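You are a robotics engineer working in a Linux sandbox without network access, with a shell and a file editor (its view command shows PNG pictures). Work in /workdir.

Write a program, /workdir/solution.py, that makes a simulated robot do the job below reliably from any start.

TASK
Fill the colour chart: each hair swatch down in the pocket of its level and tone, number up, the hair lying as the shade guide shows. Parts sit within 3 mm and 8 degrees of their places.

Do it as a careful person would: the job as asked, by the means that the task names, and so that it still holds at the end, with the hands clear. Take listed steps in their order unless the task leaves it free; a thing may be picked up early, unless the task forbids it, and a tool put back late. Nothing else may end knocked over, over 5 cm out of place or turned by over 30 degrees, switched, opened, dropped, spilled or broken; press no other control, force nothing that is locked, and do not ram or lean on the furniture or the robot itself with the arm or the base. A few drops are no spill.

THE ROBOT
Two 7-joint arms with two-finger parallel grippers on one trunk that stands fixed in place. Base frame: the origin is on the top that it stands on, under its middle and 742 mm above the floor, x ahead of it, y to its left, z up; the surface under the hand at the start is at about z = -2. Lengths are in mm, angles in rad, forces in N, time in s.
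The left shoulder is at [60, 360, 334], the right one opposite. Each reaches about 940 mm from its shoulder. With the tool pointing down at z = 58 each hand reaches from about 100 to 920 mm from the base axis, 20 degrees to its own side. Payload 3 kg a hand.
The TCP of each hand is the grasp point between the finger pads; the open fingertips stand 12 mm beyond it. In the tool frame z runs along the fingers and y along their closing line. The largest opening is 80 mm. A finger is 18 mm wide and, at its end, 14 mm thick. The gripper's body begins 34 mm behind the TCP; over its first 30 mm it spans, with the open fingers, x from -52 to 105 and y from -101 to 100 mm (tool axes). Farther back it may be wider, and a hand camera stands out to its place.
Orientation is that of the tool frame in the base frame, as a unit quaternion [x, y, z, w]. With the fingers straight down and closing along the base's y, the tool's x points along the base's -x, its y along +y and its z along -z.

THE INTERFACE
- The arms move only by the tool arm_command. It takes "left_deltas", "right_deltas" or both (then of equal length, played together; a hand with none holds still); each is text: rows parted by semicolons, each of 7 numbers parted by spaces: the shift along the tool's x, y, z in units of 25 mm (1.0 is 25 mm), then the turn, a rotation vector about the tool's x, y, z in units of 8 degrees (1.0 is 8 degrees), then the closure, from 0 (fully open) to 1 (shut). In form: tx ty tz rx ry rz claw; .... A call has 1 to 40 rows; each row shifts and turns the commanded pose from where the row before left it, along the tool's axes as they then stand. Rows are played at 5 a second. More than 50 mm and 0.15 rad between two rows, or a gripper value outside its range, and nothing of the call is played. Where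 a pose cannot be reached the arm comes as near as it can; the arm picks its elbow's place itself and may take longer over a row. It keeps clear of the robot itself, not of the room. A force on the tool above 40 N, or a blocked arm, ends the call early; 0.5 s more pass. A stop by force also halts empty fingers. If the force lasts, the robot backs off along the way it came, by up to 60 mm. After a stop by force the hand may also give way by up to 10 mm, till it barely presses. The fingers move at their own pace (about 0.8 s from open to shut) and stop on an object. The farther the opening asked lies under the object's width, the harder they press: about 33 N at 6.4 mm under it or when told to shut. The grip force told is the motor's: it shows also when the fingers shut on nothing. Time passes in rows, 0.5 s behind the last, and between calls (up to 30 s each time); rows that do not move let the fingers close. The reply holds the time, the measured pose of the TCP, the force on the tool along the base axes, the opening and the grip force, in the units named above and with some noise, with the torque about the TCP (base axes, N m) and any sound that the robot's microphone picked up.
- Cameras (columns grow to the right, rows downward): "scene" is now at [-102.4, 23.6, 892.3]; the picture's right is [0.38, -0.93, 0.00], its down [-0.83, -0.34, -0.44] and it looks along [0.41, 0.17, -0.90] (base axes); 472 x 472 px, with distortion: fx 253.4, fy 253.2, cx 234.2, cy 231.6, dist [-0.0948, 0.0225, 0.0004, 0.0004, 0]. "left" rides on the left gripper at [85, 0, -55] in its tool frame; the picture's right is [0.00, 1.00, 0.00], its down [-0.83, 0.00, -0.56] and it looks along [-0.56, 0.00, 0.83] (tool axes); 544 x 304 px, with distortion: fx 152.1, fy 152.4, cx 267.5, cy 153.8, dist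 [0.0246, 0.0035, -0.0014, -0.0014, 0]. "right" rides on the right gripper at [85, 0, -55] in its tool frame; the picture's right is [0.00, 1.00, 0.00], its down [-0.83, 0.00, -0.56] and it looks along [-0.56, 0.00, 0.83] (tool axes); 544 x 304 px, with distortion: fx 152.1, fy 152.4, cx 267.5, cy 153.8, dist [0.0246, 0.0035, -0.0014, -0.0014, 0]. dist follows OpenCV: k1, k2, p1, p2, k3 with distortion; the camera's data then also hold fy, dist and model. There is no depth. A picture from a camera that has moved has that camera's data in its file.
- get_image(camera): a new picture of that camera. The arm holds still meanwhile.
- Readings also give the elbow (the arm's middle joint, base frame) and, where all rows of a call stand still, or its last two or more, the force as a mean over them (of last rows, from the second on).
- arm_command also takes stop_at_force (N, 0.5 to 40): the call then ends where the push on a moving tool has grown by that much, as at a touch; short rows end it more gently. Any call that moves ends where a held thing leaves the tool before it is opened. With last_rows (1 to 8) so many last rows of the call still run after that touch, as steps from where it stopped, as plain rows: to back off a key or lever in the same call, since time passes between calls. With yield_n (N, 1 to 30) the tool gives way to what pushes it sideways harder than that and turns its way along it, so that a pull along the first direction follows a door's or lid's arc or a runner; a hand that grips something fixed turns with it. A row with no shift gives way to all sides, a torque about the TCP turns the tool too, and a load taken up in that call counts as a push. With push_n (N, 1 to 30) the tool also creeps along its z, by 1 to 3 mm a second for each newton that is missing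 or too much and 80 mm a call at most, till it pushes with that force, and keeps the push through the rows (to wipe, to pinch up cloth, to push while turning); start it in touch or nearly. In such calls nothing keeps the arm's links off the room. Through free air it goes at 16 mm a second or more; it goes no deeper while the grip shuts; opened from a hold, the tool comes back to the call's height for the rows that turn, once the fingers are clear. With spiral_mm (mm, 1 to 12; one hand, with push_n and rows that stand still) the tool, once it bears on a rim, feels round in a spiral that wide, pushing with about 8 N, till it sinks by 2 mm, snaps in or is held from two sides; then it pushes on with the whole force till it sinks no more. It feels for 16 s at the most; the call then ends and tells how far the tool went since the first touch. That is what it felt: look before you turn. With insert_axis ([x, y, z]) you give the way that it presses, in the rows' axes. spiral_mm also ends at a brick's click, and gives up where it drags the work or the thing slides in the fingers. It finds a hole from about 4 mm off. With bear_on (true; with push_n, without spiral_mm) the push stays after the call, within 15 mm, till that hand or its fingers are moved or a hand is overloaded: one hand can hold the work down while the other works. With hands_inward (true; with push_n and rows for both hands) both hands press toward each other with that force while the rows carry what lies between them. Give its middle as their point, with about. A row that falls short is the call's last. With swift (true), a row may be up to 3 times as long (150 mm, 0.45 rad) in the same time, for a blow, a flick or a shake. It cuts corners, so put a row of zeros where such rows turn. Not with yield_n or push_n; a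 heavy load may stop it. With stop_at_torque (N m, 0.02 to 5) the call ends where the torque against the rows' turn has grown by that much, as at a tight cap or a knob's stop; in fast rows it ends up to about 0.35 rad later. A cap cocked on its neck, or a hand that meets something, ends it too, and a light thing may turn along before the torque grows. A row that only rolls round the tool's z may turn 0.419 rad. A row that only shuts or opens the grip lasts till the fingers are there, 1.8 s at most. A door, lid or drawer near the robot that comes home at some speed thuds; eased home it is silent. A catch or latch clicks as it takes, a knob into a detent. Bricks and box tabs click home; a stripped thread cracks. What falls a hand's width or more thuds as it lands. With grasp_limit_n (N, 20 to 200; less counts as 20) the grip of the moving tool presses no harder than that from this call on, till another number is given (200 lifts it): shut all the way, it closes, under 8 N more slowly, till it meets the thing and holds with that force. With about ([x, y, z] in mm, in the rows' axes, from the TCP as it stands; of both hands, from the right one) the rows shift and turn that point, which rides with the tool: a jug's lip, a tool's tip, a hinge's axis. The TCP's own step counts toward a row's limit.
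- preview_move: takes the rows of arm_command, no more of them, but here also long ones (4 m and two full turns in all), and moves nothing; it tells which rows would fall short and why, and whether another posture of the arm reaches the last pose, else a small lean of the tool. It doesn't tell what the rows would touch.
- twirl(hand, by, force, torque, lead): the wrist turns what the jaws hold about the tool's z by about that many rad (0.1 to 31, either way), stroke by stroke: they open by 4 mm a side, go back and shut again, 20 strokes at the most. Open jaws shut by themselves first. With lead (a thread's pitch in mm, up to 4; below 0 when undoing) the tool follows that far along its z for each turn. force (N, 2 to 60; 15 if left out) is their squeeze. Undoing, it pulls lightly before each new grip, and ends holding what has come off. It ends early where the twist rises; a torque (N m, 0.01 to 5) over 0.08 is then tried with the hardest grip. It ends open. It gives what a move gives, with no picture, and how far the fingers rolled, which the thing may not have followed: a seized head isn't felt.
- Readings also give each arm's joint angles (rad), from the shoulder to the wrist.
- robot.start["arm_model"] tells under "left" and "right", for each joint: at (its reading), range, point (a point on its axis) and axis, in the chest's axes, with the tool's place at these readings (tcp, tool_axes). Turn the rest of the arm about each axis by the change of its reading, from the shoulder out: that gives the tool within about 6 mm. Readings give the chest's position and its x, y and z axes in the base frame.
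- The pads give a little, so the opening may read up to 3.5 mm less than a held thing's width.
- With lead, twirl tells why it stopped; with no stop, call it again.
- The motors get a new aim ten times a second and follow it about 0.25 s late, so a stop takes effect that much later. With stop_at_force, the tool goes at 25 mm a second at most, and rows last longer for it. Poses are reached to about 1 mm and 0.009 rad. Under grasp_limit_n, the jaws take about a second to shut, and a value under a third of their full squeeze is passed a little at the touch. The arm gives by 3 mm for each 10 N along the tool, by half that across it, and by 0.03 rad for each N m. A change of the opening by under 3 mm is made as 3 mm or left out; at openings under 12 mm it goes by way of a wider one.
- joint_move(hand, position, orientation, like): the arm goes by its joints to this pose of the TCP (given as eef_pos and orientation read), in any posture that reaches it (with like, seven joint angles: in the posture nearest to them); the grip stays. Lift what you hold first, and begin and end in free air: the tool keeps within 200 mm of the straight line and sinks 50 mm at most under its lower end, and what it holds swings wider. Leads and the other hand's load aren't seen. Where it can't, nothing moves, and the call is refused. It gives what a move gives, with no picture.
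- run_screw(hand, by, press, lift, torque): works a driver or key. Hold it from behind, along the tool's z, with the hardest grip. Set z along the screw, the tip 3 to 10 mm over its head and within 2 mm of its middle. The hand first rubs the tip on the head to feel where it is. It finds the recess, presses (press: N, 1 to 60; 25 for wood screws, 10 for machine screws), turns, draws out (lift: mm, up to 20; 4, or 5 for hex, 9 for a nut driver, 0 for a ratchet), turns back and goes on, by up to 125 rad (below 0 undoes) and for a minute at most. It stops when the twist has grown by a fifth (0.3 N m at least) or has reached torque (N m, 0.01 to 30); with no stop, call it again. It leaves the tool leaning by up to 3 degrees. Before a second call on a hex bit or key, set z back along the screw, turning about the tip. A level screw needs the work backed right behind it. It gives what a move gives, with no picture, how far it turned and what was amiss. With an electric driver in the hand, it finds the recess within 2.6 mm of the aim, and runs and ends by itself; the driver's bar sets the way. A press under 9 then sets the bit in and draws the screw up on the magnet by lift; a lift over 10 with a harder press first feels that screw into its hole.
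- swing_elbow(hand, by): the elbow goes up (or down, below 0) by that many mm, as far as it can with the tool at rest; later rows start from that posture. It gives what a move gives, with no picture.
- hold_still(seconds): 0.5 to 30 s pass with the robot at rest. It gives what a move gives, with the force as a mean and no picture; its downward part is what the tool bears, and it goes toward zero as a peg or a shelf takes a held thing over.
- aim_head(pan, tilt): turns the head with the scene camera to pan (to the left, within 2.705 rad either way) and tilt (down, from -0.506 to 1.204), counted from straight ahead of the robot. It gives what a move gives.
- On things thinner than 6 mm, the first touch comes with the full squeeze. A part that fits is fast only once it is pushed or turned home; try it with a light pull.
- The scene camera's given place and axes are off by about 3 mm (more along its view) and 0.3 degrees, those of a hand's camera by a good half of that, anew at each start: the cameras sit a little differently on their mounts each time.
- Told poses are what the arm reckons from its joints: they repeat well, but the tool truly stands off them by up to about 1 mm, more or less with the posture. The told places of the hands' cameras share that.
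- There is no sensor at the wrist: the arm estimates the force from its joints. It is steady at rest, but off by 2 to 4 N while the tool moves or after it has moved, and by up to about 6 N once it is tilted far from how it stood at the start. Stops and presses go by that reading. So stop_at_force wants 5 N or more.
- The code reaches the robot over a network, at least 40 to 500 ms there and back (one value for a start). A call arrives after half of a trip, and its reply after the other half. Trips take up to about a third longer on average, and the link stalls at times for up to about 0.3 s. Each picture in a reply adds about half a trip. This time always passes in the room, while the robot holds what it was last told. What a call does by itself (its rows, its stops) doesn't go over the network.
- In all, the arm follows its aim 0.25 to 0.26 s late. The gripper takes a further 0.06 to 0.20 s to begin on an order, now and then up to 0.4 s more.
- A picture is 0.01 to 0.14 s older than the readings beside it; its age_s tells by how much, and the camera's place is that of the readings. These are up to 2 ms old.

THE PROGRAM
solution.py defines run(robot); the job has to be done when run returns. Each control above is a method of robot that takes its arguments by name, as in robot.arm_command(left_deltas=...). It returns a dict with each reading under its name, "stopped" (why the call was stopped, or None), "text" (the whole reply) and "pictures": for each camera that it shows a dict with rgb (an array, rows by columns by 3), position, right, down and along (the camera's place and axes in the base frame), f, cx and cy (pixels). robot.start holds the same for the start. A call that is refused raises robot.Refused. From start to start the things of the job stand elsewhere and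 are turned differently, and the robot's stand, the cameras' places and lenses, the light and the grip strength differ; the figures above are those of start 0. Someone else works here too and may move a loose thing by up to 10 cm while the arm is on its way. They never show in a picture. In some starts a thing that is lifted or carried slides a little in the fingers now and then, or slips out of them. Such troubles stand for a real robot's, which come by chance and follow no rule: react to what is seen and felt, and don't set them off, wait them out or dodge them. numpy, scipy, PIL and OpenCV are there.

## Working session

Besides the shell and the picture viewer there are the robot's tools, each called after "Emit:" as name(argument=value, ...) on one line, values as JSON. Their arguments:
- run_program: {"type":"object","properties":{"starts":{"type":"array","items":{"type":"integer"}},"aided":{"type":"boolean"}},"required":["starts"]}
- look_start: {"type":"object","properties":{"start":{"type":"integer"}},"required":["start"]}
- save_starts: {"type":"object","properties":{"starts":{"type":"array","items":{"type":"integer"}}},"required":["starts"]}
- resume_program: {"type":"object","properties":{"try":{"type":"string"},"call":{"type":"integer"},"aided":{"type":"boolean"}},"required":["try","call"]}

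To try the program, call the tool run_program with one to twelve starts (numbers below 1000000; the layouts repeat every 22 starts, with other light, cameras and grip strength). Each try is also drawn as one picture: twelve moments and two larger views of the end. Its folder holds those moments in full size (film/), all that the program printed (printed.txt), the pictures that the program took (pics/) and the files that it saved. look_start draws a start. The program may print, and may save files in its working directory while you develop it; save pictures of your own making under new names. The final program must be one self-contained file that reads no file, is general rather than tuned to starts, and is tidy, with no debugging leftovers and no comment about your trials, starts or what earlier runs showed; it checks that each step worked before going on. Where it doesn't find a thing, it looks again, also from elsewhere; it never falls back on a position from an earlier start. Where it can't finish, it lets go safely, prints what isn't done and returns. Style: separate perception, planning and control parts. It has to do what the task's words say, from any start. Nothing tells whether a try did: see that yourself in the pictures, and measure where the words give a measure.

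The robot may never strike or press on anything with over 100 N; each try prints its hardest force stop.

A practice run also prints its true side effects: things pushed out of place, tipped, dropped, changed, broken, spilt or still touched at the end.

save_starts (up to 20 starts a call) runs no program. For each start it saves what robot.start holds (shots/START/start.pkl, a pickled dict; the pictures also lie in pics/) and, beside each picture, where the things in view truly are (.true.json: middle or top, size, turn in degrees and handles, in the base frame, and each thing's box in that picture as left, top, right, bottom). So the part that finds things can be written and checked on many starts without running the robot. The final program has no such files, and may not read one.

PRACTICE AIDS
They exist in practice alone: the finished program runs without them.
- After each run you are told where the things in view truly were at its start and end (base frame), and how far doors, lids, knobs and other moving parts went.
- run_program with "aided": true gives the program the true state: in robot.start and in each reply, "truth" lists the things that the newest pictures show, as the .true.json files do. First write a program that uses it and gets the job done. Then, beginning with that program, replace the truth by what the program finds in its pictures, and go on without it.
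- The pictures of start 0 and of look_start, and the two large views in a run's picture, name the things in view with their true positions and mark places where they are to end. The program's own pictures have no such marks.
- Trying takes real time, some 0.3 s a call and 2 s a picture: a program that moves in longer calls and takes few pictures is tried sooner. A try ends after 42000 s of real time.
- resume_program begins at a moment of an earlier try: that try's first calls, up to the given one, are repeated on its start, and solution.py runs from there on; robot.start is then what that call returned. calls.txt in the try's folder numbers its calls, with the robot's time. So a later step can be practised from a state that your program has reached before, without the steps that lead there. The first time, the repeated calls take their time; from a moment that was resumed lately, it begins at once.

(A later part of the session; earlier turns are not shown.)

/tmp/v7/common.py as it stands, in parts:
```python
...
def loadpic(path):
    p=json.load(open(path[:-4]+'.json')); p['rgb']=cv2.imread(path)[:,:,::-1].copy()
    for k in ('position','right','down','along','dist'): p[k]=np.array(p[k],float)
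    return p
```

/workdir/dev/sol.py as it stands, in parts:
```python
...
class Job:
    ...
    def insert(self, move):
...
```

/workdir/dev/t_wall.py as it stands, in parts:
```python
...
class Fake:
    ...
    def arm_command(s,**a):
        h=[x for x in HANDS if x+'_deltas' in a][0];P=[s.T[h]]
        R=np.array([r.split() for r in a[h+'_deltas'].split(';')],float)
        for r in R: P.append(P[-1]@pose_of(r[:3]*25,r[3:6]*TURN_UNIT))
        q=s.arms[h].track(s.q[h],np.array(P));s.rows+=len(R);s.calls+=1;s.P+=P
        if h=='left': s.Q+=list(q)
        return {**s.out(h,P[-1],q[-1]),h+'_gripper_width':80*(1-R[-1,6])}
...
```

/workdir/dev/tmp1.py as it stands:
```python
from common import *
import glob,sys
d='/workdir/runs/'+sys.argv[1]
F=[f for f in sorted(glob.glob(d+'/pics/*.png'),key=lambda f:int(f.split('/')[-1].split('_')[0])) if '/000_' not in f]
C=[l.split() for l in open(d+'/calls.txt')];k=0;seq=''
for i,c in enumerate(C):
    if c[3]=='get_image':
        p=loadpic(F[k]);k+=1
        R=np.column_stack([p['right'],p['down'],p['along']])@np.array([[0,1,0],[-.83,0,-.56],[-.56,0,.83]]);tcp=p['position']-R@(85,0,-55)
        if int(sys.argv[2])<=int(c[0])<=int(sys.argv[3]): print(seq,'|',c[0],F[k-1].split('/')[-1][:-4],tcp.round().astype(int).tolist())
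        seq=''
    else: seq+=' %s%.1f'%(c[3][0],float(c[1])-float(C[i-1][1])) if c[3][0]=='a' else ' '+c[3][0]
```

View /workdir/runs/062_start2660/film.png

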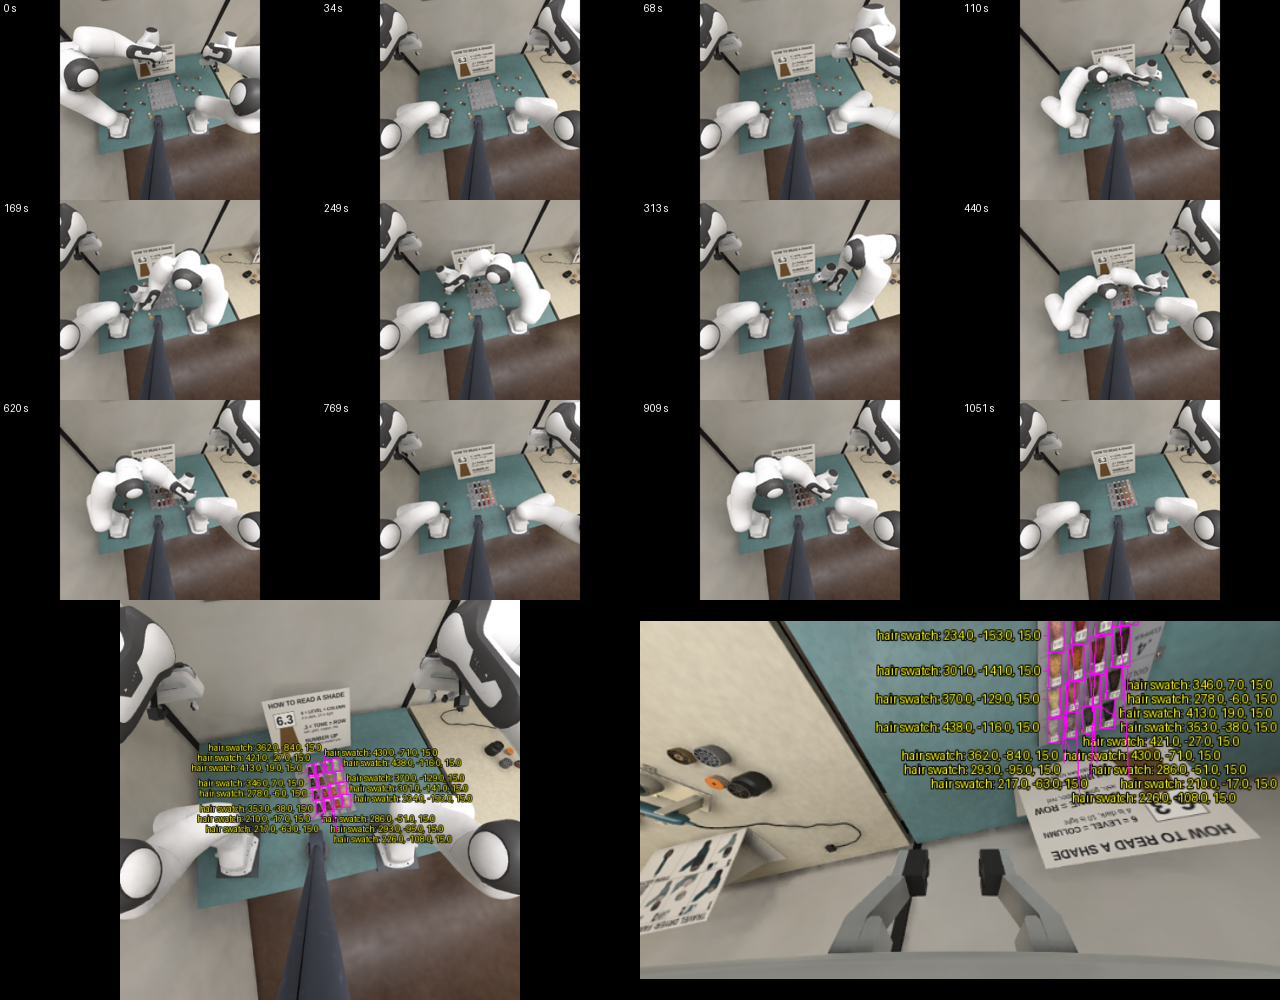

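View /workdir/runs/062_start2661/film.png

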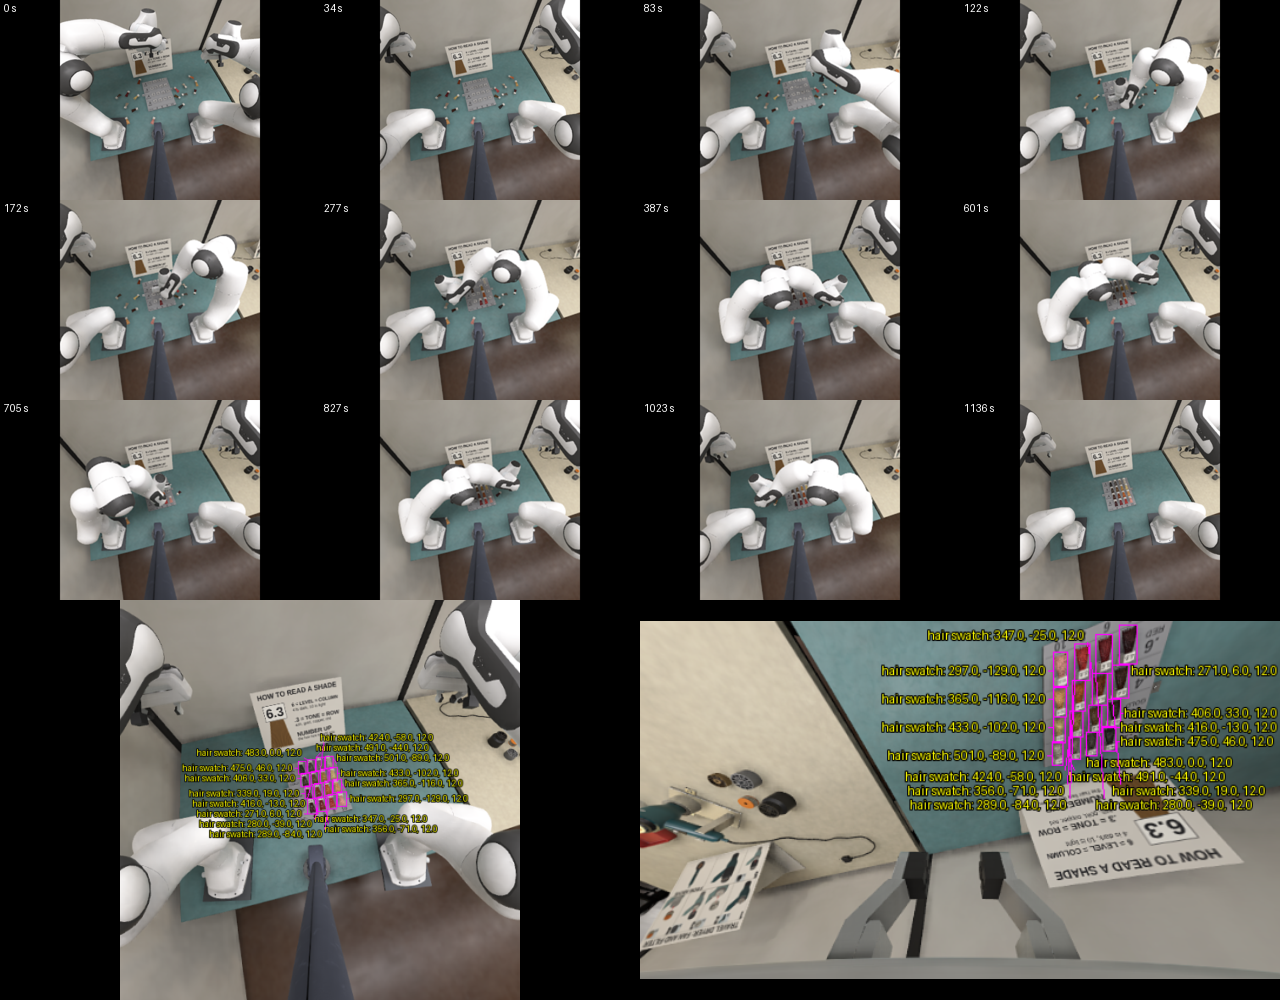

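```bash
cd /workdir/dev; python tmp1.py 062_start2660 1 700 | cut -c1-170 | sed -n 20,200p; grep -n "def reach_down" -A28 src/d_*.py | head -90
```

```text
 p a8.6 a0.9 | 76 094_left [221, -230, 59]
 p a2.2 | 79 097_left [210, -417, 79]
 j p a5.1 j a1.4 j a1.0 j p a2.4 j j a3.5 | 93 114_right [199, 193, 57]
 p a1.2 | 96 117_right [114, 195, 58]
 p a4.0 | 99 121_right [249, 231, 56]
 p a1.2 | 102 124_right [222, 160, 57]
 a4.0 a1.2 a1.4 p a2.8 | 108 131_right [365, 11, 58]
 a2.7 a0.8 a2.0 a1.9 a1.2 | 114 138_right [366, 11, 56]
 p a5.4 | 117 142_right [462, -554, 58]
 p a1.2 | 120 145_right [485, -479, 58]
 a4.1 a1.0 a1.4 p a4.9 | 126 152_right [381, -80, 59]
 a2.7 a2.0 a1.0 a1.2 | 131 157_right [381, -80, 58]
 p a5.1 | 134 161_right [323, -196, 59]
 p a1.4 | 137 164_right [393, -228, 59]
 a4.2 a1.3 a1.5 p a5.2 | 143 171_right [441, -23, 57]
 a2.6 a0.8 a0.8 a0.8 a2.1 a1.4 a1.2 | 151 179_right [441, -23, 55]
 p a3.7 | 154 183_right [373, 260, 58]
 p a1.3 | 157 186_right [378, 184, 58]
 a4.0 a1.0 a1.5 p a4.1 | 163 193_right [389, -126, 59]
 a2.3 a0.8 a0.8 a2.2 a1.1 a1.2 | 170 200_right [389, -126, 59]
 j j j p a4.0 | 176 207_right [273, 282, 59]
 p a1.9 | 179 210_right [340, 319, 58]
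 a3.9 a1.3 a1.4 p a6.8 | 185 217_right [238, -58, 59]
 a2.7 a0.8 a2.2 a1.0 a1.2 | 191 223_right [238, -59, 59]
 p a6.4 | 194 226_right [426, -247, 61]
 p a1.0 | 197 230_right [486, -227, 60]
 a4.0 a1.2 a1.4 p a6.6 | 203 236_right [246, -103, 59]
 a2.5 a0.8 a0.8 a0.9 a2.1 a1.0 a1.2 | 211 245_right [246, -104, 61]
 p a4.2 j j p a8.2 | 218 253_left [278, -311, 60]
 p a1.1 | 221 256_left [343, -303, 59]
 a3.9 a1.0 a1.4 p a3.2 a0.8 p a1.2 | 230 265_left [328, -268, 90]
 p a1.6 | 233 269_left [292, -270, 59]
 p a1.2 | 236 272_left [320, -200, 60]
 a3.9 a1.2 a1.6 a1.2 p a4.8 a4.9 a1.0 a2.2 | 246 283_left [313, -235, 59]
 p a1.0 | 249 286_left [373, -236, 79]
 p a0.9 | 252 289_left [384, -236, 58]
 p a1.2 | 255 292_left [307, -235, 58]
 a4.1 a1.0 a1.4 p a1.6 | 261 298_left [314, -92, 58]
 a2.5 a0.8 a0.9 a0.8 a1.9 a6.3 a1.0 a1.2 | 270 308_left [313, -92, 59]
 p a6.8 | 273 311_left [328, -372, 59]
 a4.8 a1.0 a1.4 p a6.8 | 279 318_left [373, -36, 60]
 a2.7 a1.9 a5.5 a1.0 a1.2 | 285 324_left [372, -36, 59]
 p a2.0 | 288 328_left [473, 130, 58]
 p a1.0 | 291 331_left [410, 140, 58]
 a4.0 a1.0 a1.4 p a5.8 | 297 337_left [252, -148, 57]
 a2.6 a0.8 a0.8 a0.8 a2.0 a1.9 a1.2 | 305 346_left [254, -149, 56]
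 p a1.6 | 308 349_left [139, -235, 60]
 a2.5 a1.0 p a5.8 | 313 354_left [221, -240, 59]
 p a3.9 j a1.4 j a1.5 j p a3.3 | 323 365_right [392, -429, 60]
 p a1.0 | 326 368_right [328, -439, 60]
 a3.7 a1.2 a2.2 p a3.4 | 332 374_right [228, -13, 59]
 a2.7 a0.8 a0.8 a0.8 a2.0 a1.2 a1.2 | 340 382_right [228, -13, 59]
 p a1.7 | 343 385_right [158, 105, 60]
 p a1.1 | 346 389_right [110, 81, 61]
 a4.1 a1.2 a1.4 p a3.1 | 352 395_right [320, -136, 61]
 a2.6 a2.0 a1.4 a1.2 | 357 400_right [323, -137, 63]
 p a3.6 p a7.9 | 362 406_left [140, -236, 61]
 a2.2 a0.8 p a5.5 | 367 411_left [220, -240, 58]
 p a3.8 j a1.7 j a1.2 j p a6.6 | 377 422_right [126, 231, 69]
 a5.1 a0.8 a0.8 a1.0 a1.4 p a2.0 a3.6 a1.0 a1.4 | 388 434_right [195, 196, 69]
 p a3.4 | 391 437_right [170, 198, 59]
 p a0.8 | 394 440_right [196, 198, 59]
 a4.1 a1.0 a1.4 p a5.9 | 400 446_right [305, -46, 60]
 a2.7 a0.8 a0.8 a0.8 a2.1 a1.5 a1.3 | 408 454_right [304, -47, 59]
 p a6.9 | 411 458_right [454, -64, 69]
 p a1.0 | 414 461_right [497, -32, 69]
 a4.4 a0.8 a0.9 a1.0 a1.4 p a6.0 a3.4 a1.0 a1.4 | 425 472_right [437, -192, 69]
 p a3.4 | 428 475_right [381, -140, 58]
 p a1.2 | 431 479_right [436, -193, 58]
 a3.9 a1.0 a1.4 p a4.8 | 437 485_right [433, 24, 58]
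 a2.6 a0.8 a0.8 a0.8 a1.8 a6.5 a1.0 a1.3 | 446 494_right [434, 23, 58]
 j j p a4.0 j j p a7.8 | 455 504_left [140, -236, 61]
 a2.0 a0.9 p a5.4 | 460 509_left [220, -240, 58]
 p a3.9 j a1.6 j a1.2 j p a7.6 | 470 520_right [213, 319, 59]
 p a6.0 | 473 523_right [270, 325, 60]
 p a5.8 a3.7 a1.6 a5.2 a1.0 a1.4 | 481 531_right [280, 257, 57]
 p a3.1 | 484 534_right [222, 206, 82]
 p a2.8 | 487 537_right [255, 262, 58]
 a4.3 a1.2 a1.4 p a5.7 | 493 544_right [297, -1, 59]
 a2.6 a2.0 a1.4 a1.2 | 498 549_right [296, -1, 55]
 j j p a3.7 j j a1.0 j p a6.6 | 509 560_left [162, -237, 59]
 a4.6 a5.5 a0.9 a1.4 | 514 565_left [251, -253, 58]
 p a3.6 | 517 569_left [295, -253, 82]
 p a4.9 | 520 572_left [229, -251, 59]
 a4.9 a1.2 a1.5 p a5.5 | 526 578_left [458, -113, 59]
 a2.7 a2.0 a2.1 a1.2 | 531 583_left [457, -113, 56]
 p a5.4 | 534 586_left [112, 225, 41]
 a3.5 a8.4 a1.4 | 538 591_left [194, 239, 65]
 j p a2.6 j j a3.7 j p a6.5 | 548 601_right [169, 259, 69]
 a4.2 a0.8 a1.0 a1.4 p a4.5 a1.0 a1.2 a1.5 | 558 611_right [243, 220, 98]
 p a1.7 | 561 614_right [215, 164, 81]
 p a3.6 | 564 617_right [216, 243, 58]
 p a1.0 | 567 620_right [247, 220, 58]
 a4.1 a1.0 a1.4 p a5.1 | 573 627_right [449, -67, 59]
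 a2.9 a0.8 a0.8 a0.8 a1.8 a1.9 a1.2 | 581 635_right [449, -67, 56]
 p a1.3 | 584 638_right [430, 12, 90]
 p a1.6 | 587 641_right [302, -59, 91]
 p a1.4 | 590 644_right [386, -136, 90]
 p a1.4 | 593 647_right [522, -112, 90]
92:    def reach_down(self, goal):
93-        """Come down beside a swatch; tells whether the fingers got there."""
94-        return self.descend(goal, BLOCK_HEIGHT) or self.height_over(goal) < 3
95-
96-    def reach_over_hair(self, goal):
97-        """Feel for the hair and stand just clear of it, so that the closing jaws can't wedge on it."""
98-        self.touch_down(goal, 4)
99-        arrived, clear = self.height_over(goal) < 2, moved(self.tool, HAIR_GAP * UP)
100-        for _ in range(5):
101-            if self.height_over(clear) < -0.3:
102-                self.rise(-self.height_over(clear))
103-        return arrived
104-
105-    def touch_down(self, goal, doubt):
106-        """Come down until something bears the tool; tells whether that was within the doubt of the goal's height."""
107-        touched = not self.descend(moved(goal, -(doubt + 3) * UP), 2 * doubt + 4, 1.5)
108-        return touched and abs(self.height_over(goal)) < doubt
109-
110-    def height_over(self, pose):
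111-        return self.tool[2, 3] - pose[2, 3]
112-
113-    def seat(self, goal, grasp):
114-        """Lower the held block into its pocket, feeling for it if need be; tells whether it went in."""
115-        above = moved(goal, (RIM_HEIGHT + 2) * UP)
116-        if self.descend(above, 4):
117-            self.settle(above)
118-            self.move(moved(self.aim, -(self.height_over(goal) + 3) * UP), 1.6, SEATING_FORCE)
119-        tolerance = SEAT_TOLERANCE
120-        if tolerance < self.height_over(goal) < 2 * RIM_HEIGHT and self.holds(grasp):
```

```bash
cd /workdir/dev; python - <<'EOF'
from PIL import Image
d='/workdir/runs/062_start2660/pics/'
ims=[Image.open(d+n+'.png').convert('RGB') for n in ('349_left','354_left','560_left','565_left')]
W=Image.new('RGB',(544*3,304*3))
for i,m in enumerate(ims): W.paste(m.resize((816,456),Image.LANCZOS),((i%2)*816,(i//2)*456))
W.save('/tmp/m2660.png')
EOF
sed -n 1,92p src/d_*.py; python - <<'EOF'
import sys; sys.path.insert(0,'/workdir/dev')
from common import *
for n in ('349_left','406_left','504_left','560_left'):
    p=loadpic('/workdir/runs/062_start2660/pics/'+n+'.png')
    R=np.column_stack([p['right'],p['down'],p['along']])@np.array([[0,1,0],[-.83,0,-.56],[-.56,0,.83]]);tcp=p['position']-R@(85,0,-55)
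    print(n,tcp.round(1),'x',R[:,0].round(2),'y',R[:,1].round(2),'z',R[:,2].round(2))
EOF
```

```text
# ----------------------------------------------------------------------------
# Control
# ----------------------------------------------------------------------------

MOST_ROWS = 40
SHIFT_UNIT, TURN_UNIT = 25.0, np.radians(8)
TOUCH_FORCE = 8.0
SEATING_FORCE = 12.0
SEAT_TOLERANCE = 1.5
PAD_GIVE = 0.8
HAIR_GAP = 1.0
LIGHT_GRIP, FULL_GRIP = 20, 200
POSTURE_STEP, SWING_HEIGHT = 0.3, 120.0


class Setback(Exception):
    """A step didn't turn out as it should."""


class Hand:
    """One arm with its gripper and its camera."""

    def __init__(self, robot, name, readings):
        self.robot, self.name, self.readings = robot, name, readings
        self.aim = self.tool
        self.opening = FULL_OPENING
        self.mount, self.blur = np.eye(4), 0.8

    def reading(self, key):
        return np.array(self.readings[f"{self.name}_{key}"], float)

    @property
    def tool(self):
        return pose_of(self.reading("eef_pos"), Rotation.from_quat(self.reading("orientation")).as_rotvec())

    @property
    def joints(self):
        return self.reading("joint angles")

    @property
    def width(self):
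        return float(self.reading("gripper_width"))

    def look(self):
        view = View(self.robot.get_image(camera=self.name)["pictures"][self.name], self.mount, self.blur)
        view.hide_gripper(self.tool, self.width)
        return view

    def deltas(self, poses):
        rows = []
        for before, after in zip([self.aim, *poses], poses):
            way, turn = place_of(inverse(before) @ after), turn_between(before, after)
            row = (*way / SHIFT_UNIT, *turn / TURN_UNIT, 1 - self.opening / FULL_OPENING)
            rows.append(" ".join(f"{value:.5f}" for value in row))
        return {f"{self.name}_deltas": "; ".join(rows)}

    def can_follow(self, poses):
        some = np.unique(np.linspace(0, len(poses) - 1, MOST_ROWS).round().astype(int))
        return "fall short" not in self.robot.preview_move(**self.deltas(poses[some]))["text"]

    def follow(self, poses, **options):
        """Move through the poses, one to a row; tells whether nothing stopped the arm."""
        for first in range(0, len(poses), MOST_ROWS):
            part = poses[first:first + MOST_ROWS]
            try:
                self.readings.update(self.robot.arm_command(**self.deltas(part), **options))
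            except self.robot.Refused:
                return False
            if self.readings["stopped"] or "out of reach" in self.readings["text"]:
                self.aim = self.tool
                return False
            self.aim = part[-1]
        return True

    def travel(self, poses):
        """Follow a route through free air, where the measured pose also tells of the commanded one."""
        arrived = self.follow(poses)
        error = place_of(self.tool) - place_of(self.aim)
        self.aim = moved(self.aim, 0.6 * error) @ pose_of(turn=0.3 * turn_between(self.aim, self.tool))
        return arrived

    def move(self, goal, step=5.0, force=TOUCH_FORCE):
        """Go in a straight line, but stop at a touch."""
        return self.follow(straight_line(self.aim, goal, step), stop_at_force=force)

    def descend(self, goal, last, step=2.0):
        """Come straight down on a pose, in short rows over the last mm; tells whether nothing was met."""
        above = moved(goal, last * UP)
        poses = np.vstack([straight_line(self.aim, above, 5), straight_line(above, goal, step)])
        return self.follow(poses, stop_at_force=TOUCH_FORCE)

    def reach_down(self, goal):
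349_left [ 139.5 -235.4   59.9] x [ 0.92  0.34 -0.21] y [ 0.34 -0.94  0.  ] z [-0.2  -0.07 -0.98]
406_left [ 139.6 -235.9   60.8] x [ 0.91  0.35 -0.21] y [ 0.36 -0.93 -0.01] z [-0.2  -0.07 -0.98]
504_left [ 140.2 -235.6   60.9] x [ 0.91  0.35 -0.21] y [ 0.36 -0.93 -0.  ] z [-0.2  -0.07 -0.98]
560_left [ 162.  -236.8   59.2] x [ 0.16  0.95 -0.27] y [ 0.99 -0.17  0.  ] z [-0.04 -0.27 -0.96]
```

View /tmp/m2660.png

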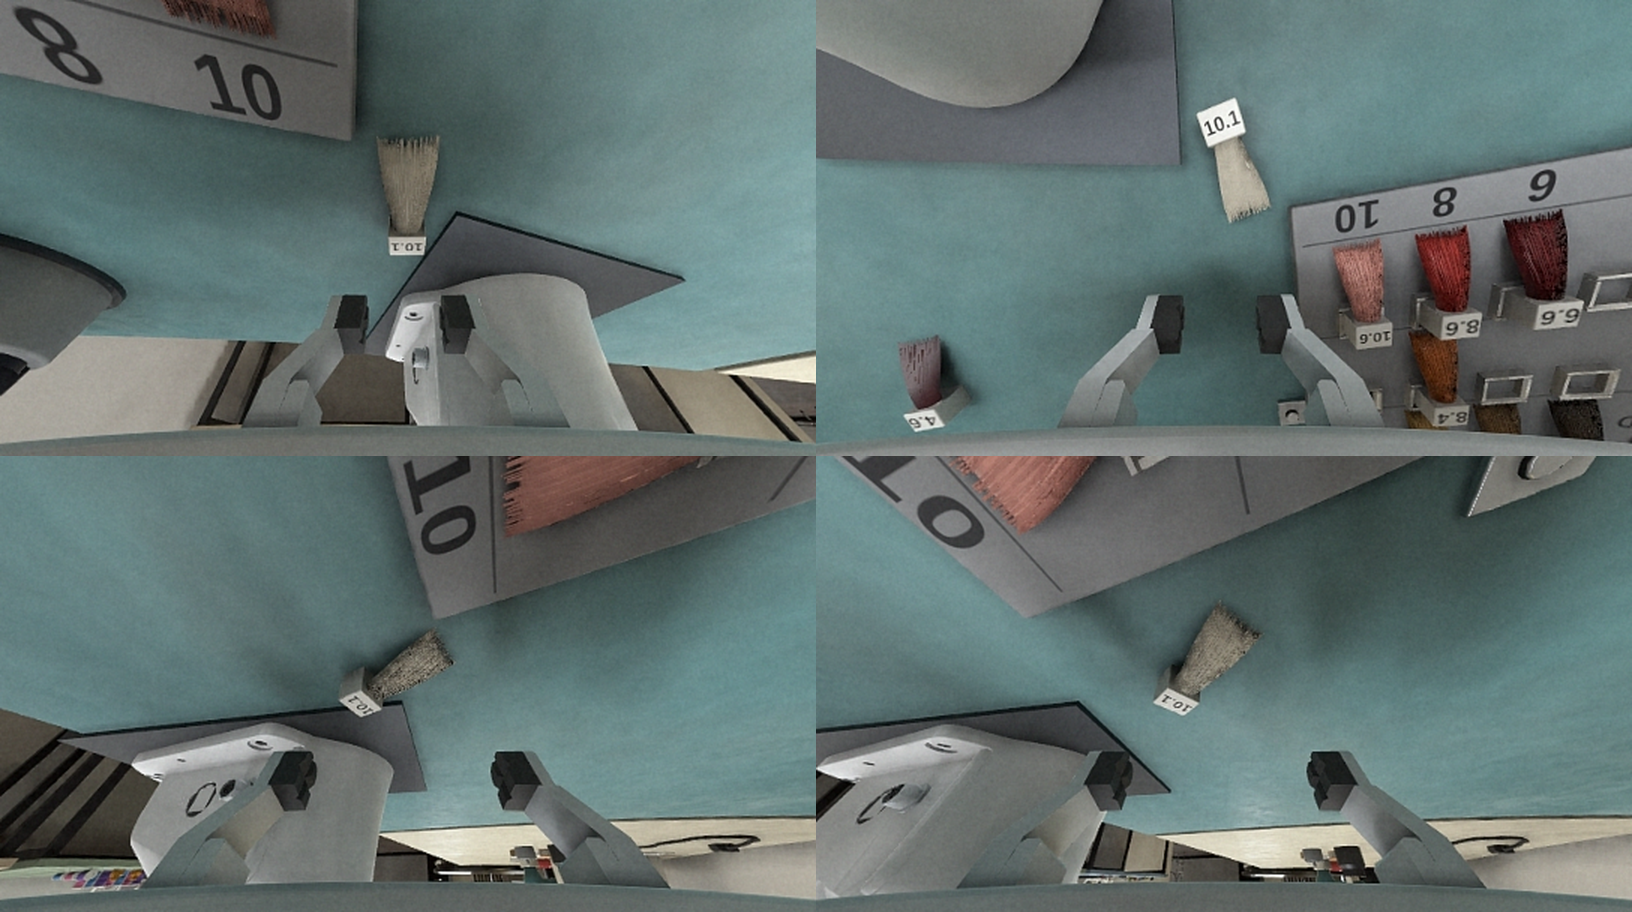

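```bash
cd /workdir/dev; cp ../solution.py final_v11.py
cat > probe.py <<'EOF'
import numpy as np
from scipy.spatial.transform import Rotation
def run(robot):
    s=robot.start
    r=robot.hold_still(seconds=0.5)
    print(r['text'][:1200])
    R=Rotation.from_quat(r['left_orientation']).as_matrix()
    d=R.T@np.array([0,0,-1.0])
    c=1-42/80
    rows=[d*5/25]*6+[d*2/25]*8
    r=robot.arm_command(left_deltas='; '.join('%.4f %.4f %.4f 0 0 0 %.3f'%(*x,c) for x in rows),stop_at_force=8)
    print('STOPPED',r['stopped']);print(r['text'][:1500])
    robot.get_image(camera='scene');robot.get_image(camera='left');robot.get_image(camera='right')
EOF
cp probe.py ../solution.py
python tmp1.py 062_start2661 1 700 | cut -c1-170 | sed -n 20,200p | grep -n "" | sed -n 20,125p
```

```text
20: p a1.1 | 162 193_right [417, -289, 56]
21: a4.1 a1.3 a1.5 p a6.5 | 168 200_right [521, -87, 55]
22: a2.5 a0.9 a0.9 a0.9 a2.5 a1.0 a1.3 | 176 208_right [520, -84, 55]
23: p a4.7 | 179 212_right [313, 226, 53]
24: p a1.2 | 182 215_right [358, 164, 54]
25: a4.1 a1.1 a1.4 p a3.3 | 188 221_right [452, -101, 55]
26: a2.6 a0.8 a0.9 a0.9 a2.3 a1.1 a1.3 | 196 230_right [452, -99, 55]
27: p a4.1 | 199 233_right [204, 248, 55]
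28: p a1.3 | 202 236_right [226, 174, 55]
29: a4.0 a1.0 a1.5 j j p a3.4 | 210 245_right [358, 23, 55]
30: a2.7 a0.8 a0.9 a0.9 a2.0 a1.5 a1.3 | 218 254_right [357, 22, 52]
31: p a2.5 | 221 257_right [243, 276, 56]
32: a4.6 a1.3 a1.4 p a5.8 | 227 264_right [510, -40, 56]
33: a2.6 a0.9 a0.8 a0.9 a1.7 a6.8 a1.6 a1.3 | 236 273_right [509, -40, 58]
34: j j p a4.0 j j p a6.0 j j j a1.4 | 249 288_left [282, -304, 55]
35: p a1.3 | 252 291_left [240, -239, 54]
36: a4.1 a1.3 a1.6 p a3.7 | 258 297_left [495, 48, 53]
37: a2.4 a0.9 a0.9 a0.8 a1.9 a8.0 a1.1 a1.2 | 267 307_left [495, 49, 55]
38: p a5.4 | 270 310_left [262, -271, 56]
39: p a1.3 | 273 313_left [309, -210, 55]
40: a4.4 a1.3 a1.4 p a5.1 | 279 320_left [435, -10, 54]
41: a2.8 a1.9 a1.4 a1.3 | 284 325_left [435, -10, 52]
42: j p a6.5 j j j a2.8 | 292 334_left [322, -172, 55]
43: p a1.3 | 295 337_left [339, -246, 55]
44: a4.0 a1.2 a1.5 p a8.7 j j j | 304 347_left [503, 4, 55]
45: a2.7 a0.9 a0.8 a0.9 a1.9 a2.0 a1.2 | 312 355_left [503, 4, 52]
46: p a7.6 | 315 358_left [302, -344, 51]
47: p a1.1 | 318 362_left [348, -365, 53]
48: a4.0 a1.1 a1.4 p a4.2 a0.9 p a1.3 | 327 371_left [316, -233, 87]
49: p a3.4 | 330 374_left [338, -284, 86]
50: p a4.4 | 333 377_left [406, -244, 87]
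51: p a2.2 | 336 381_left [201, -164, 89]
52: p a4.0 a4.0 a1.3 p a1.6 | 343 388_left [431, -186, 87]
53: p a3.5 | 346 391_left [481, -206, 85]
54: p a4.3 | 349 395_left [442, -276, 87]
55: p a2.8 | 352 398_left [326, -79, 86]
56: p a2.6 a3.7 a1.2 p a1.7 | 359 405_left [432, -187, 86]
57: p a3.4 | 362 408_left [481, -206, 86]
58: p a4.3 | 365 412_left [442, -277, 86]
59: p a2.1 | 368 415_left [326, -77, 87]
60: p a3.9 a3.6 a1.3 a1.7 a1.3 j p a5.0 a4.7 a1.1 a1.4 | 381 429_left [344, -196, 54]
61: p a1.4 | 384 432_left [287, -163, 86]
62: p a3.5 | 387 435_left [233, -155, 87]
63: p a4.3 | 390 438_left [211, -197, 87]
64: p a3.0 | 393 441_left [445, -142, 89]
65: p a7.3 | 396 444_left [185, 4, 56]
66: p a1.1 | 399 447_left [136, 28, 56]
67: a3.9 a1.1 a1.4 p a2.6 | 405 454_left [319, -126, 56]
68: a2.5 a0.8 a2.1 a7.3 a1.6 a1.3 | 412 461_left [318, -125, 58]
69: p a3.1 | 415 464_left [535, 152, 58]
70: a4.7 a1.1 a1.4 p a2.3 | 421 471_left [366, -24, 55]
71: a2.6 a0.9 a0.8 a0.9 a1.7 a7.4 a1.0 a1.3 | 430 480_left [365, -23, 56]
72: p a5.7 a3.6 a1.9 a1.7 a1.3 p a3.4 a4.7 a1.0 a1.5 | 442 493_left [311, -257, 62]
73: p a1.6 | 445 496_left [244, -217, 88]
74: p a3.5 | 448 499_left [190, -211, 87]
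75: p a1.8 j a0.9 j a0.9 j a0.9 j a0.9 j a1.1 j a2.2 | 463 515_left [320, -366, 86]
76: p a4.4 | 466 518_left [401, -305, 89]
77: j j p a3.2 j j a1.2 a3.7 a1.6 a1.7 a1.3 p a4.1 a2.2 a1.2 a1.5 | 483 535_left [351, -215, 69]
78: p a3.7 | 486 539_left [407, -288, 55]
79: p a1.3 | 489 542_left [361, -228, 55]
80: a3.9 a1.3 a1.5 p a3.1 | 495 548_left [292, 9, 54]
81: a2.7 a0.9 a0.9 a0.8 a1.9 a6.0 a1.1 a1.2 | 504 557_left [291, 9, 55]
82: j j p a2.7 j a1.5 j a1.8 j p a5.3 j j j j j a1.7 | 522 576_right [183, 252, 37]
83: p a4.8 | 525 579_right [218, 223, 54]
84: p a4.7 a2.8 a8.5 a1.5 | 531 585_right [264, 269, 60]
85: p a3.3 | 534 588_right [288, 291, 52]
86: p a1.0 | 537 591_right [238, 273, 55]
87: a3.9 a1.1 a1.5 p a2.0 a0.9 p a1.7 | 546 601_right [414, 56, 87]
88: p a1.1 | 549 604_right [380, 75, 96]
89: p a3.4 | 552 607_right [415, 117, 98]
90: p a4.3 | 555 610_right [345, 158, 96]
91: p a2.1 | 558 613_right [345, -72, 96]
92: p a1.6 | 561 616_right [390, 43, 182]
93: p a1.7 | 564 619_right [355, 141, 76]
94: p a0.9 | 567 622_right [355, 140, 86]
95: p a3.5 | 570 625_right [405, 159, 86]
96: p a4.3 | 573 629_right [365, 230, 87]
97: p a2.1 | 576 632_right [249, 31, 87]
98: p a8.7 a1.0 a3.7 a1.9 a1.6 a1.3 p a6.4 a5.0 a1.0 a1.5 | 589 645_right [274, 208, 57]
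99: p a2.1 | 592 649_right [300, 252, 87]
100: p a3.5 | 595 652_right [342, 287, 86]
101: p a4.3 | 598 655_right [382, 216, 87]
102: p a2.1 | 601 658_right [152, 193, 89]
103: p a5.9 j j p a6.1 a3.7 a1.4 a1.7 a1.3 p a4.0 a4.5 a1.1 a1.4 | 617 674_left [318, 225, 52]
104: p a8.2 | 620 678_left [402, 285, 64]
105: p a4.2 p a6.2 | 625 683_right [382, 297, 56]
106: p a2.1 | 628 686_right [327, 241, 53]
107: a4.1 a1.1 a1.5 p a3.0 | 634 692_right [385, -112, 54]
108: a2.7 a0.8 a0.9 a0.8 a2.1 a2.0 a1.2 | 642 700_right [384, -110, 51]
109: p a1.5 | 645 703_right [365, -33, 87]
110: p a1.7 | 648 706_right [509, -54, 86]
```

Emit:
resume_program(try="062_start2660", call=308)

```text
start 2660: the program ran to its end; ended at 499 s after 5 calls; force stops 0; side effects: none; picture: runs/063_start2660/film.png
truly, at the start (base frame, mm): hair swatch middle [485.0, -15.0, 5.0], turned -143.0 degrees; hair swatch middle [411.0, -235.0, 5.0], turned 66.0 degrees; hair swatch middle [62.0, 247.0, 5.0], turned -71.0 degrees; hair swatch middle [157.0, -232.0, 5.0], turned 110.0 degrees; hair swatch middle [216.0, 143.0, 5.0], turned -20.0 degrees; hair swatch middle [349.0, -376.0, 5.0], turned 83.0 degrees; hair swatch middle [489.0, -460.0, 5.0], turned 163.0 degrees; hair swatch middle [378.0, 205.0, 5.0], turned -175.0 degrees; hair swatch middle [209.0, 319.0, 5.0], turned 78.0 degrees; hair swatch middle [143.0, 246.0, 5.0], turned 127.0 degrees; hair swatch middle [362.0, -302.0, 5.0], turned 97.0 degrees; hair swatch middle [92.0, 71.0, 5.0], turned -63.0 degrees; hair swatch middle [308.0, -443.0, 5.0], turned -81.0 degrees; hair swatch middle [358.0, 328.0, 5.0], turned 118.0 degrees; hair swatch middle [506.0, -221.0, 5.0], turned 107.0 degrees; hair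 swatch middle [430.0, 137.0, 5.0], turned 81.0 degrees
truly, at the end (base frame, mm): hair swatch middle [485.0, -15.0, 5.0], turned -143.0 degrees; hair swatch middle [421.0, -27.0, 15.0], turned -80.0 degrees; hair swatch middle [62.0, 247.0, 5.0], turned -71.0 degrees; hair swatch middle [157.0, -232.0, 5.0], turned 110.0 degrees; hair swatch middle [346.0, 7.0, 15.0], turned -80.0 degrees; hair swatch middle [353.0, -38.0, 15.0], turned -80.0 degrees; hair swatch middle [362.0, -84.0, 15.0], turned -80.0 degrees; hair swatch middle [370.0, -129.0, 15.0], turned -80.0 degrees; hair swatch middle [209.0, 319.0, 5.0], turned 78.0 degrees; hair swatch middle [143.0, 246.0, 5.0], turned 127.0 degrees; hair swatch middle [293.0, -95.0, 15.0], turned -80.0 degrees; hair swatch middle [92.0, 71.0, 5.0], turned -63.0 degrees; hair swatch middle [308.0, -443.0, 5.0], turned -81.0 degrees; hair swatch middle [217.0, -63.0, 15.0], turned -80.0 degrees; hair swatch middle [226.0, -108.0, 15.0], turned -80.0 degrees; hair swatch middle [234.0, -153.0, 15.0], turned -80.0 degrees
clock: 494.6
left_eef_pos: [139.9, -235.8, 58.8]
left_orientation: [0.979, 0.174, -0.101, 0.018]
left_ft_force: [0.8, 0.4, -0.1]
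left_mean force: [0.85, 0.43, -0.18]
left_wrist_torque: [-0.05, -0.02, 0.31]
left_gripper_width: 32.1
left_gripper_force: 0.0
left_joint angles: [0.744, 0.728, 0.648, 2.021, -0.415, 0.532, -1.171]
left_elbow: [217.0, 147.9, 526.1]
right_eef_pos: [367.2, -391.8, 494.7]
right_orientation: [0.051, 0.999, 0.0, 0.002]
right_ft_force: [-0.4, 1.1, -1.0]
right_mean force: [-0.41, 1.11, -1.04]
right_wrist_torque: [-0.11, 0.0, -0.16]
right_gripper_width: 28.1
right_gripper_force: 0.1
right_joint angles: [-0.093, -0.78, -0.007, 2.346, -0.005, 1.573, 0.005]
right_elbow: [-102.9, -345.8, 617.1]
chest position: [0.1, 0.2, 334.0]
chest axes: [[1.0, 0.0, 0.0], [0.0, 1.0, 0.0], [0.0, 0.0, 1.0]]
head pan, tilt: [-0.045, 1.18]
STOPPED None
clock: 498.0
left_eef_pos: [139.8, -235.9, 12.1]
left_orientation: [0.979, 0.174, -0.101, 0.018]
left_ft_force: [0.2, -0.8, 1.7]
left_wrist_torque: [-0.09, -0.18, 0.27]
left_gripper_width: 42.2
left_gripper_force: 0.1
left_joint angles: [0.801, 0.826, 0.574, 1.981, -0.468, 0.468, -1.152]
left_elbow: [222.1, 127.9, 497.1]
right_eef_pos: [367.1, -391.8, 494.7]
right_orientation: [0.051, 0.999, 0.0, 0.002]
right_ft_force: [-0.4, 1.2, -1.0]
right_wrist_torque: [-0.11, 0.01, -0.17]
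right_gripper_width: 28.1
right_gripper_force: 0.2
right_joint angles: [-0.093, -0.78, -0.007, 2.346, -0.005, 1.573, 0.005]
right_elbow: [-102.9, -345.8, 617.1]
left joints allow a turn about the tool's z of: [0.0, 0.0]
chest position: [0.1, 0.2, 334.0]
chest axes: [[1.0, 0.0, 0.0], [0.0, 1.0, 0.0], [0.0, 0.0, 1.0]]
head pan, tilt: [-0.045, 1.18]
```

```bash
cd /workdir/dev; md5sum final_v11.py ../solution.py
cat > probe.py <<'EOF'
def run(robot):
    s=robot.start
    print('STOPPED',s['stopped'])
    print('\n'.join(l for l in s['text'].splitlines() if not l.startswith(('right_','chest','head')))[:1500])
    robot.get_image(camera='scene');robot.get_image(camera='left')
EOF
cp probe.py ../solution.py
```

```text
b14b7053317dc5382057f60ae4fcc634  final_v11.py
2c4c312fe0f8dd0e5de8132a92858c08  ../solution.py
```

Emit:
resume_program(try="062_start2660", call=309)

```text
start 2660: the program ran to its end; ended at 496 s after 2 calls; force stops 0; side effects: none; picture: runs/064_start2660/film.png
truly, at the start (base frame, mm): hair swatch middle [485.0, -15.0, 5.0], turned -143.0 degrees; hair swatch middle [411.0, -235.0, 5.0], turned 66.0 degrees; hair swatch middle [62.0, 247.0, 5.0], turned -71.0 degrees; hair swatch middle [157.0, -232.0, 5.0], turned 110.0 degrees; hair swatch middle [216.0, 143.0, 5.0], turned -20.0 degrees; hair swatch middle [349.0, -376.0, 5.0], turned 83.0 degrees; hair swatch middle [489.0, -460.0, 5.0], turned 163.0 degrees; hair swatch middle [378.0, 205.0, 5.0], turned -175.0 degrees; hair swatch middle [209.0, 319.0, 5.0], turned 78.0 degrees; hair swatch middle [143.0, 246.0, 5.0], turned 127.0 degrees; hair swatch middle [362.0, -302.0, 5.0], turned 97.0 degrees; hair swatch middle [92.0, 71.0, 5.0], turned -63.0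 degrees; hair swatch middle [308.0, -443.0, 5.0], turned -81.0 degrees; hair swatch middle [358.0, 328.0, 5.0], turned 118.0 degrees; hair swatch middle [506.0, -221.0, 5.0], turned 107.0 degrees; hair swatch middle [430.0, 137.0, 5.0], turned 81.0 degrees
truly, at the end (base frame, mm): hair swatch middle [485.0, -15.0, 5.0], turned -143.0 degrees; hair swatch middle [421.0, -27.0, 15.0], turned -80.0 degrees; hair swatch middle [62.0, 247.0, 5.0], turned -71.0 degrees; hair swatch middle [157.0, -232.0, 5.0], turned 110.0 degrees; hair swatch middle [346.0, 7.0, 15.0], turned -80.0 degrees; hair swatch middle [353.0, -38.0, 15.0], turned -80.0 degrees; hair swatch middle [362.0, -84.0, 15.0], turned -80.0 degrees; hair swatch middle [370.0, -129.0, 15.0], turned -80.0 degrees; hair swatch middle [209.0, 319.0, 5.0], turned 78.0 degrees; hair swatch middle [143.0, 246.0, 5.0], turned 127.0 degrees; hair swatch middle [293.0, -95.0, 15.0], turned -80.0 degrees; hair swatch middle [92.0, 71.0, 5.0], turned -63.0 degrees; hair swatch middle [308.0, -443.0, 5.0], turned -81.0 degrees; hair swatch middle [217.0, -63.0, 15.0], turned -80.0 degrees; hair swatch middle [226.0, -108.0, 15.0], turned -80.0 degrees; hair swatch middle [234.0, -153.0, 15.0], turned -80.0 degrees
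STOPPED None
clock: 495.9
left_eef_pos: [139.7, -236.8, 38.7]
left_orientation: [0.979, 0.173, -0.101, 0.018]
left_ft_force: [-0.1, -0.6, 1.5]
left_wrist_torque: [-0.04, -0.33, 0.27]
left_gripper_width: 32.1
left_gripper_force: 0.1
left_joint angles: [0.77, 0.771, 0.614, 2.002, -0.44, 0.506, -1.162]
left_elbow: [220.0, 139.0, 514.1]
left hand out of reach, approached as far as the arm can: row 5 (row 5: the arm would meet the robot's body; short by 5.0 mm and 0.0 rad)
left joints allow a turn about the tool's z of: [0.0, 0.0]
```

Emit:
resume_program(try="062_start2661", call=339)

```text
start 2661: the program ran to its end; ended at 552 s after 2 calls; force stops 0; side effects: cc swatch is still touched; picture: runs/065_start2661/film.png
truly, at the start (base frame, mm): hair swatch middle [230.0, -222.0, 2.0], turned -147.0 degrees; hair swatch middle [342.0, -266.0, 2.0], turned 12.0 degrees; hair swatch middle [264.0, 273.0, 2.0], turned 75.0 degrees; hair swatch middle [436.0, -282.0, 2.0], turned 112.0 degrees; hair swatch middle [362.0, 355.0, 2.0], turned 51.0 degrees; hair swatch middle [322.0, -195.0, 2.0], turned 142.0 degrees; hair swatch middle [457.0, -405.0, 2.0], turned -80.0 degrees; hair swatch middle [345.0, 180.0, 2.0], turned -143.0 degrees; hair swatch middle [221.0, 193.0, 2.0], turned -163.0 degrees; hair swatch middle [517.0, 158.0, 2.0], turned -107.0 degrees; hair swatch middle [534.0, -366.0, 2.0], turned -20.0 degrees; hair swatch middle [128.0, 256.0, 2.0], turned -69.0 degrees; hair swatch middle [365.0, -372.0, 2.0], turned 66.0 degrees; hair swatch middle [385.0, 267.0, 2.0], turned -119.0 degrees; hair swatch middle [398.0, -197.0, 2.0], turned -51.0 degrees; hair swatch middle [116.0, 37.0, 2.0], turned -114.0 degrees
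truly, at the end (base frame, mm): hair swatch middle [475.0, 46.0, 12.0], turned -79.0 degrees; hair swatch middle [483.0, 0.0, 12.0], turned -79.0 degrees; hair swatch middle [491.0, -44.0, 12.0], turned -79.0 degrees; hair swatch middle [501.0, -89.0, 12.0], turned -79.0 degrees; hair swatch middle [406.0, 33.0, 12.0], turned -79.0 degrees; hair swatch middle [416.0, -13.0, 12.0], turned -79.0 degrees; hair swatch middle [424.0, -58.0, 12.0], turned -79.0 degrees; hair swatch middle [433.0, -102.0, 12.0], turned -79.0 degrees; hair swatch middle [339.0, 19.0, 12.0], turned -79.0 degrees; hair swatch middle [517.0, 158.0, 2.0], turned -107.0 degrees; hair swatch middle [356.0, -71.0, 12.0], turned -79.0 degrees; hair swatch middle [128.0, 256.0, 2.0], turned -69.0 degrees; hair swatch middle [361.0, -168.0, 1.0], turned 13.0 degrees; hair swatch middle [289.0, -84.0, 12.0], turned -79.0 degrees; hair swatch middle [116.0, 37.0, 2.0], turned -114.0 degrees; shade guide middle [703.0, 32.0, 126.0], turned -79.0 degrees
STOPPED stopped in row 15 (left hand): the force on the tool changed by as much as was asked; the commanded pose now lies on the row's line, as far along as the tool got
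clock: 551.5
left_eef_pos: [361.8, -186.8, 21.7]
left_orientation: [-0.121, 0.965, 0.03, 0.232]
left_ft_force: [0.1, 0.8, 0.1]
left_wrist_torque: [-0.1, -0.21, -0.28]
left_gripper_width: 33.8
left_gripper_force: 0.1
left_joint angles: [1.606, 0.805, -0.489, 1.927, -0.29, 0.459, 1.766]
left_elbow: [89.1, 80.0, 499.9]
left joints allow a turn about the tool's z of: [5.934, -0.524]
stopped in row 15 (left hand): the force on the tool changed by as much as was asked; the commanded pose now lies on the row's line, as far along as the tool got
```

```bash
cd /workdir; cp dev/final_v11.py solution.py; md5sum solution.py; ls -d runs/06[3-9]*; ls runs/064*/pics runs/065*/pics
```

```text
b14b7053317dc5382057f60ae4fcc634  solution.py
runs/063_start2660
runs/064_start2660
runs/065_start2661
runs/064_start2660/pics:
353_scene.json
353_scene.png
354_left.json
354_left.png

runs/065_start2661/pics:
386_scene.json
386_scene.png
387_left.json
387_left.png
```

```bash
cd /workdir; python - <<'EOF'
from PIL import Image
ims=[Image.open(n).convert('RGB') for n in ('runs/062_start2661/pics/374_left.png','runs/065_start2661/pics/387_left.png')]
W=Image.new('RGB',(1632,456))
for i,m in enumerate(ims): W.paste(m.resize((816,456),Image.LANCZOS),(i*816,0))
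W.save('/tmp/m2661.png')
EOF
for p in "slipped out" "has slipped\.$" "didn't go" "missed" "met something" "no clear way" "thought to be" "All swatches"; do echo "$p: $(cat runs/06[12]_*/printed.txt | grep -c "$p") times in $(grep -l "$p" runs/06[12]_*/printed.txt | wc -l) tries"; done
echo any slip: $(grep -l "slipped" runs/06[12]_*/printed.txt | wc -l)
md5sum runs/06[12]_*/solution.py solution.py | cut -c1-32 | uniq -c
python -c "import ast;ast.parse(open('solution.py').read());print('parses')"
grep -nE "open\(|imread|np\.load|pickle|truth|imwrite|\.save\(" solution.py; grep -n "print(" solution.py; grep -nE "^(import|from) " solution.py; grep -n "#" solution.py | grep -v -- "-----" | head -40; sed -n 1,22p solution.py; tail -62 solution.py
```

```text
slipped out: 9 times in 7 tries
has slipped\.$: 3 times in 3 tries
didn't go: 1 times in 1 tries
missed: 1 times in 1 tries
met something: 5 times in 2 tries
no clear way: 6 times in 3 tries
thought to be: 6 times in 5 tries
All swatches: 22 times in 22 tries
any slip: 8
     23 b14b7053317dc5382057f60ae4fcc634
parses
2311:                print(f"Setback: {setback}.")
2334:            print(f"Stopped: {trouble!r}.")
2335:    print(f"Not in their pockets: {', '.join(job.undone())}." if job.undone() else "All swatches are in their pockets.")
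14:import collections
15:import contextlib
16:import functools
17:import itertools
18:from dataclasses import dataclass, replace
20:import cv2
21:import numpy as np
22:from scipy import ndimage
23:from scipy.optimize import least_squares, linear_sum_assignment
24:from scipy.sparse.csgraph import dijkstra
25:from scipy.spatial.transform import Rotation
28:# Geometry
41:# Elliptic sections of the hair: y, height of the middle, half width and half thickness.
232:# Perception
235:# Bold digits in thousandths of the font size: lines (x0, y0, x1, y1, pen) and
236:# elliptic arcs (x, y, x radius, y radius, from degrees, to degrees, pen).
944:# Planning
1758:# Control
1943:# The job
1950:# A swatch on a front corner of an arm's plate doesn't stand out from afar.
1969:    # Getting about
2008:    # Looking
2138:    # Handling
2228:        # Swatches whose numbers don't show share one count, which begins anew with each filled pocket.
2287:    # The whole
2333:        except Exception as trouble:  # Whatever happens, the hand still lets go and clears away.
"""Fill the colour chart: every hair swatch into the pocket of its level and tone.

The head camera finds the table, the chart and the shade guide; the hand cameras read the
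chart's headings and the swatches' numbers. Each swatch is taken by its block and pressed
into its pocket, number up and the hair toward the chart's level edge, as the guide shows.
One that lies in a tight place, or has fallen over, is first slid, moved or turned.

Parts of this file: geometry, perception, planning, control and the job itself.
Poses are 4 x 4 matrices in the base frame; lengths are in mm and angles in rad.
Table, chart, guide and swatch frames have x to the right of their print, y away from
the reader and z up. A swatch's origin is under the middle of its block, and its
hair points along -y.
"""
import collections
import contextlib
import functools
import itertools
from dataclasses import dataclass, replace

import cv2
import numpy as np
from scipy import ndimage
                    if self.held is not None and hand.width > 3:
                        self.lay_down(way)
        self.let_go()

    def let_go(self):
        """Set down right here whatever is still held."""
        if self.held is not None and self.hands[self.active].width > 3:
            hand = self.hands[self.active]
            hand.move(moved(hand.aim, (self.scene.chart.table + FINGERTIP - hand.aim[2, 3]) * UP), 2.5)
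            hand.grip(min(hand.width + RELEASE_GAP, FULL_OPENING))
            hand.rise(LIFT)
        self.held = None

    # The whole

    def survey(self):
        """Bring what is known up to date."""
        self.recheck(list(self.scene.swatches))
        if self.scene.lacking():
            self.search()

    def work_off(self):
        """Handle the swatches for as long as there is a way to and none gets lost."""
        scene = self.scene
        lacking = scene.lacking()
        while scene.lacking() <= lacking:
            self.recheck(scene.doubles())
            swatches = [swatch for swatch in scene.swatches if self.handlings[swatch.shade] < MOST_HANDLINGS]
            move = self.planner.next_move(swatches, self.active)
            if move.kind is None:
                return
            self.handlings[move.swatch.shade] += 1
            planned = replace(move, swatch=replace(move.swatch))
            self.planner.tried.append(planned)
            try:
                {"insert": self.insert, "relay": self.relay}.get(move.kind, self.slide)(move)
            except Setback as setback:
                print(f"Setback: {setback}.")
                if not self.slipped():
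                    self.planner.failures.append(planned)
                self.recover(move)

    def fill_chart(self):
        self.find_scene()
        self.survey()
        for _ in range(MOST_ROUNDS):
            if self.undone():
                self.work_off()
                self.survey()

    def undone(self):
        return [shade for shade in SHADES if not self.scene or shade not in self.scene.filled()]


def run(robot):
    job = Job(robot)
    for step in (job.fill_chart, job.let_go, job.park):
        try:
            step()
        except Exception as trouble:  # Whatever happens, the hand still lets go and clears away.
            print(f"Stopped: {trouble!r}.")
    print(f"Not in their pockets: {', '.join(job.undone())}." if job.undone() else "All swatches are in their pockets.")
```

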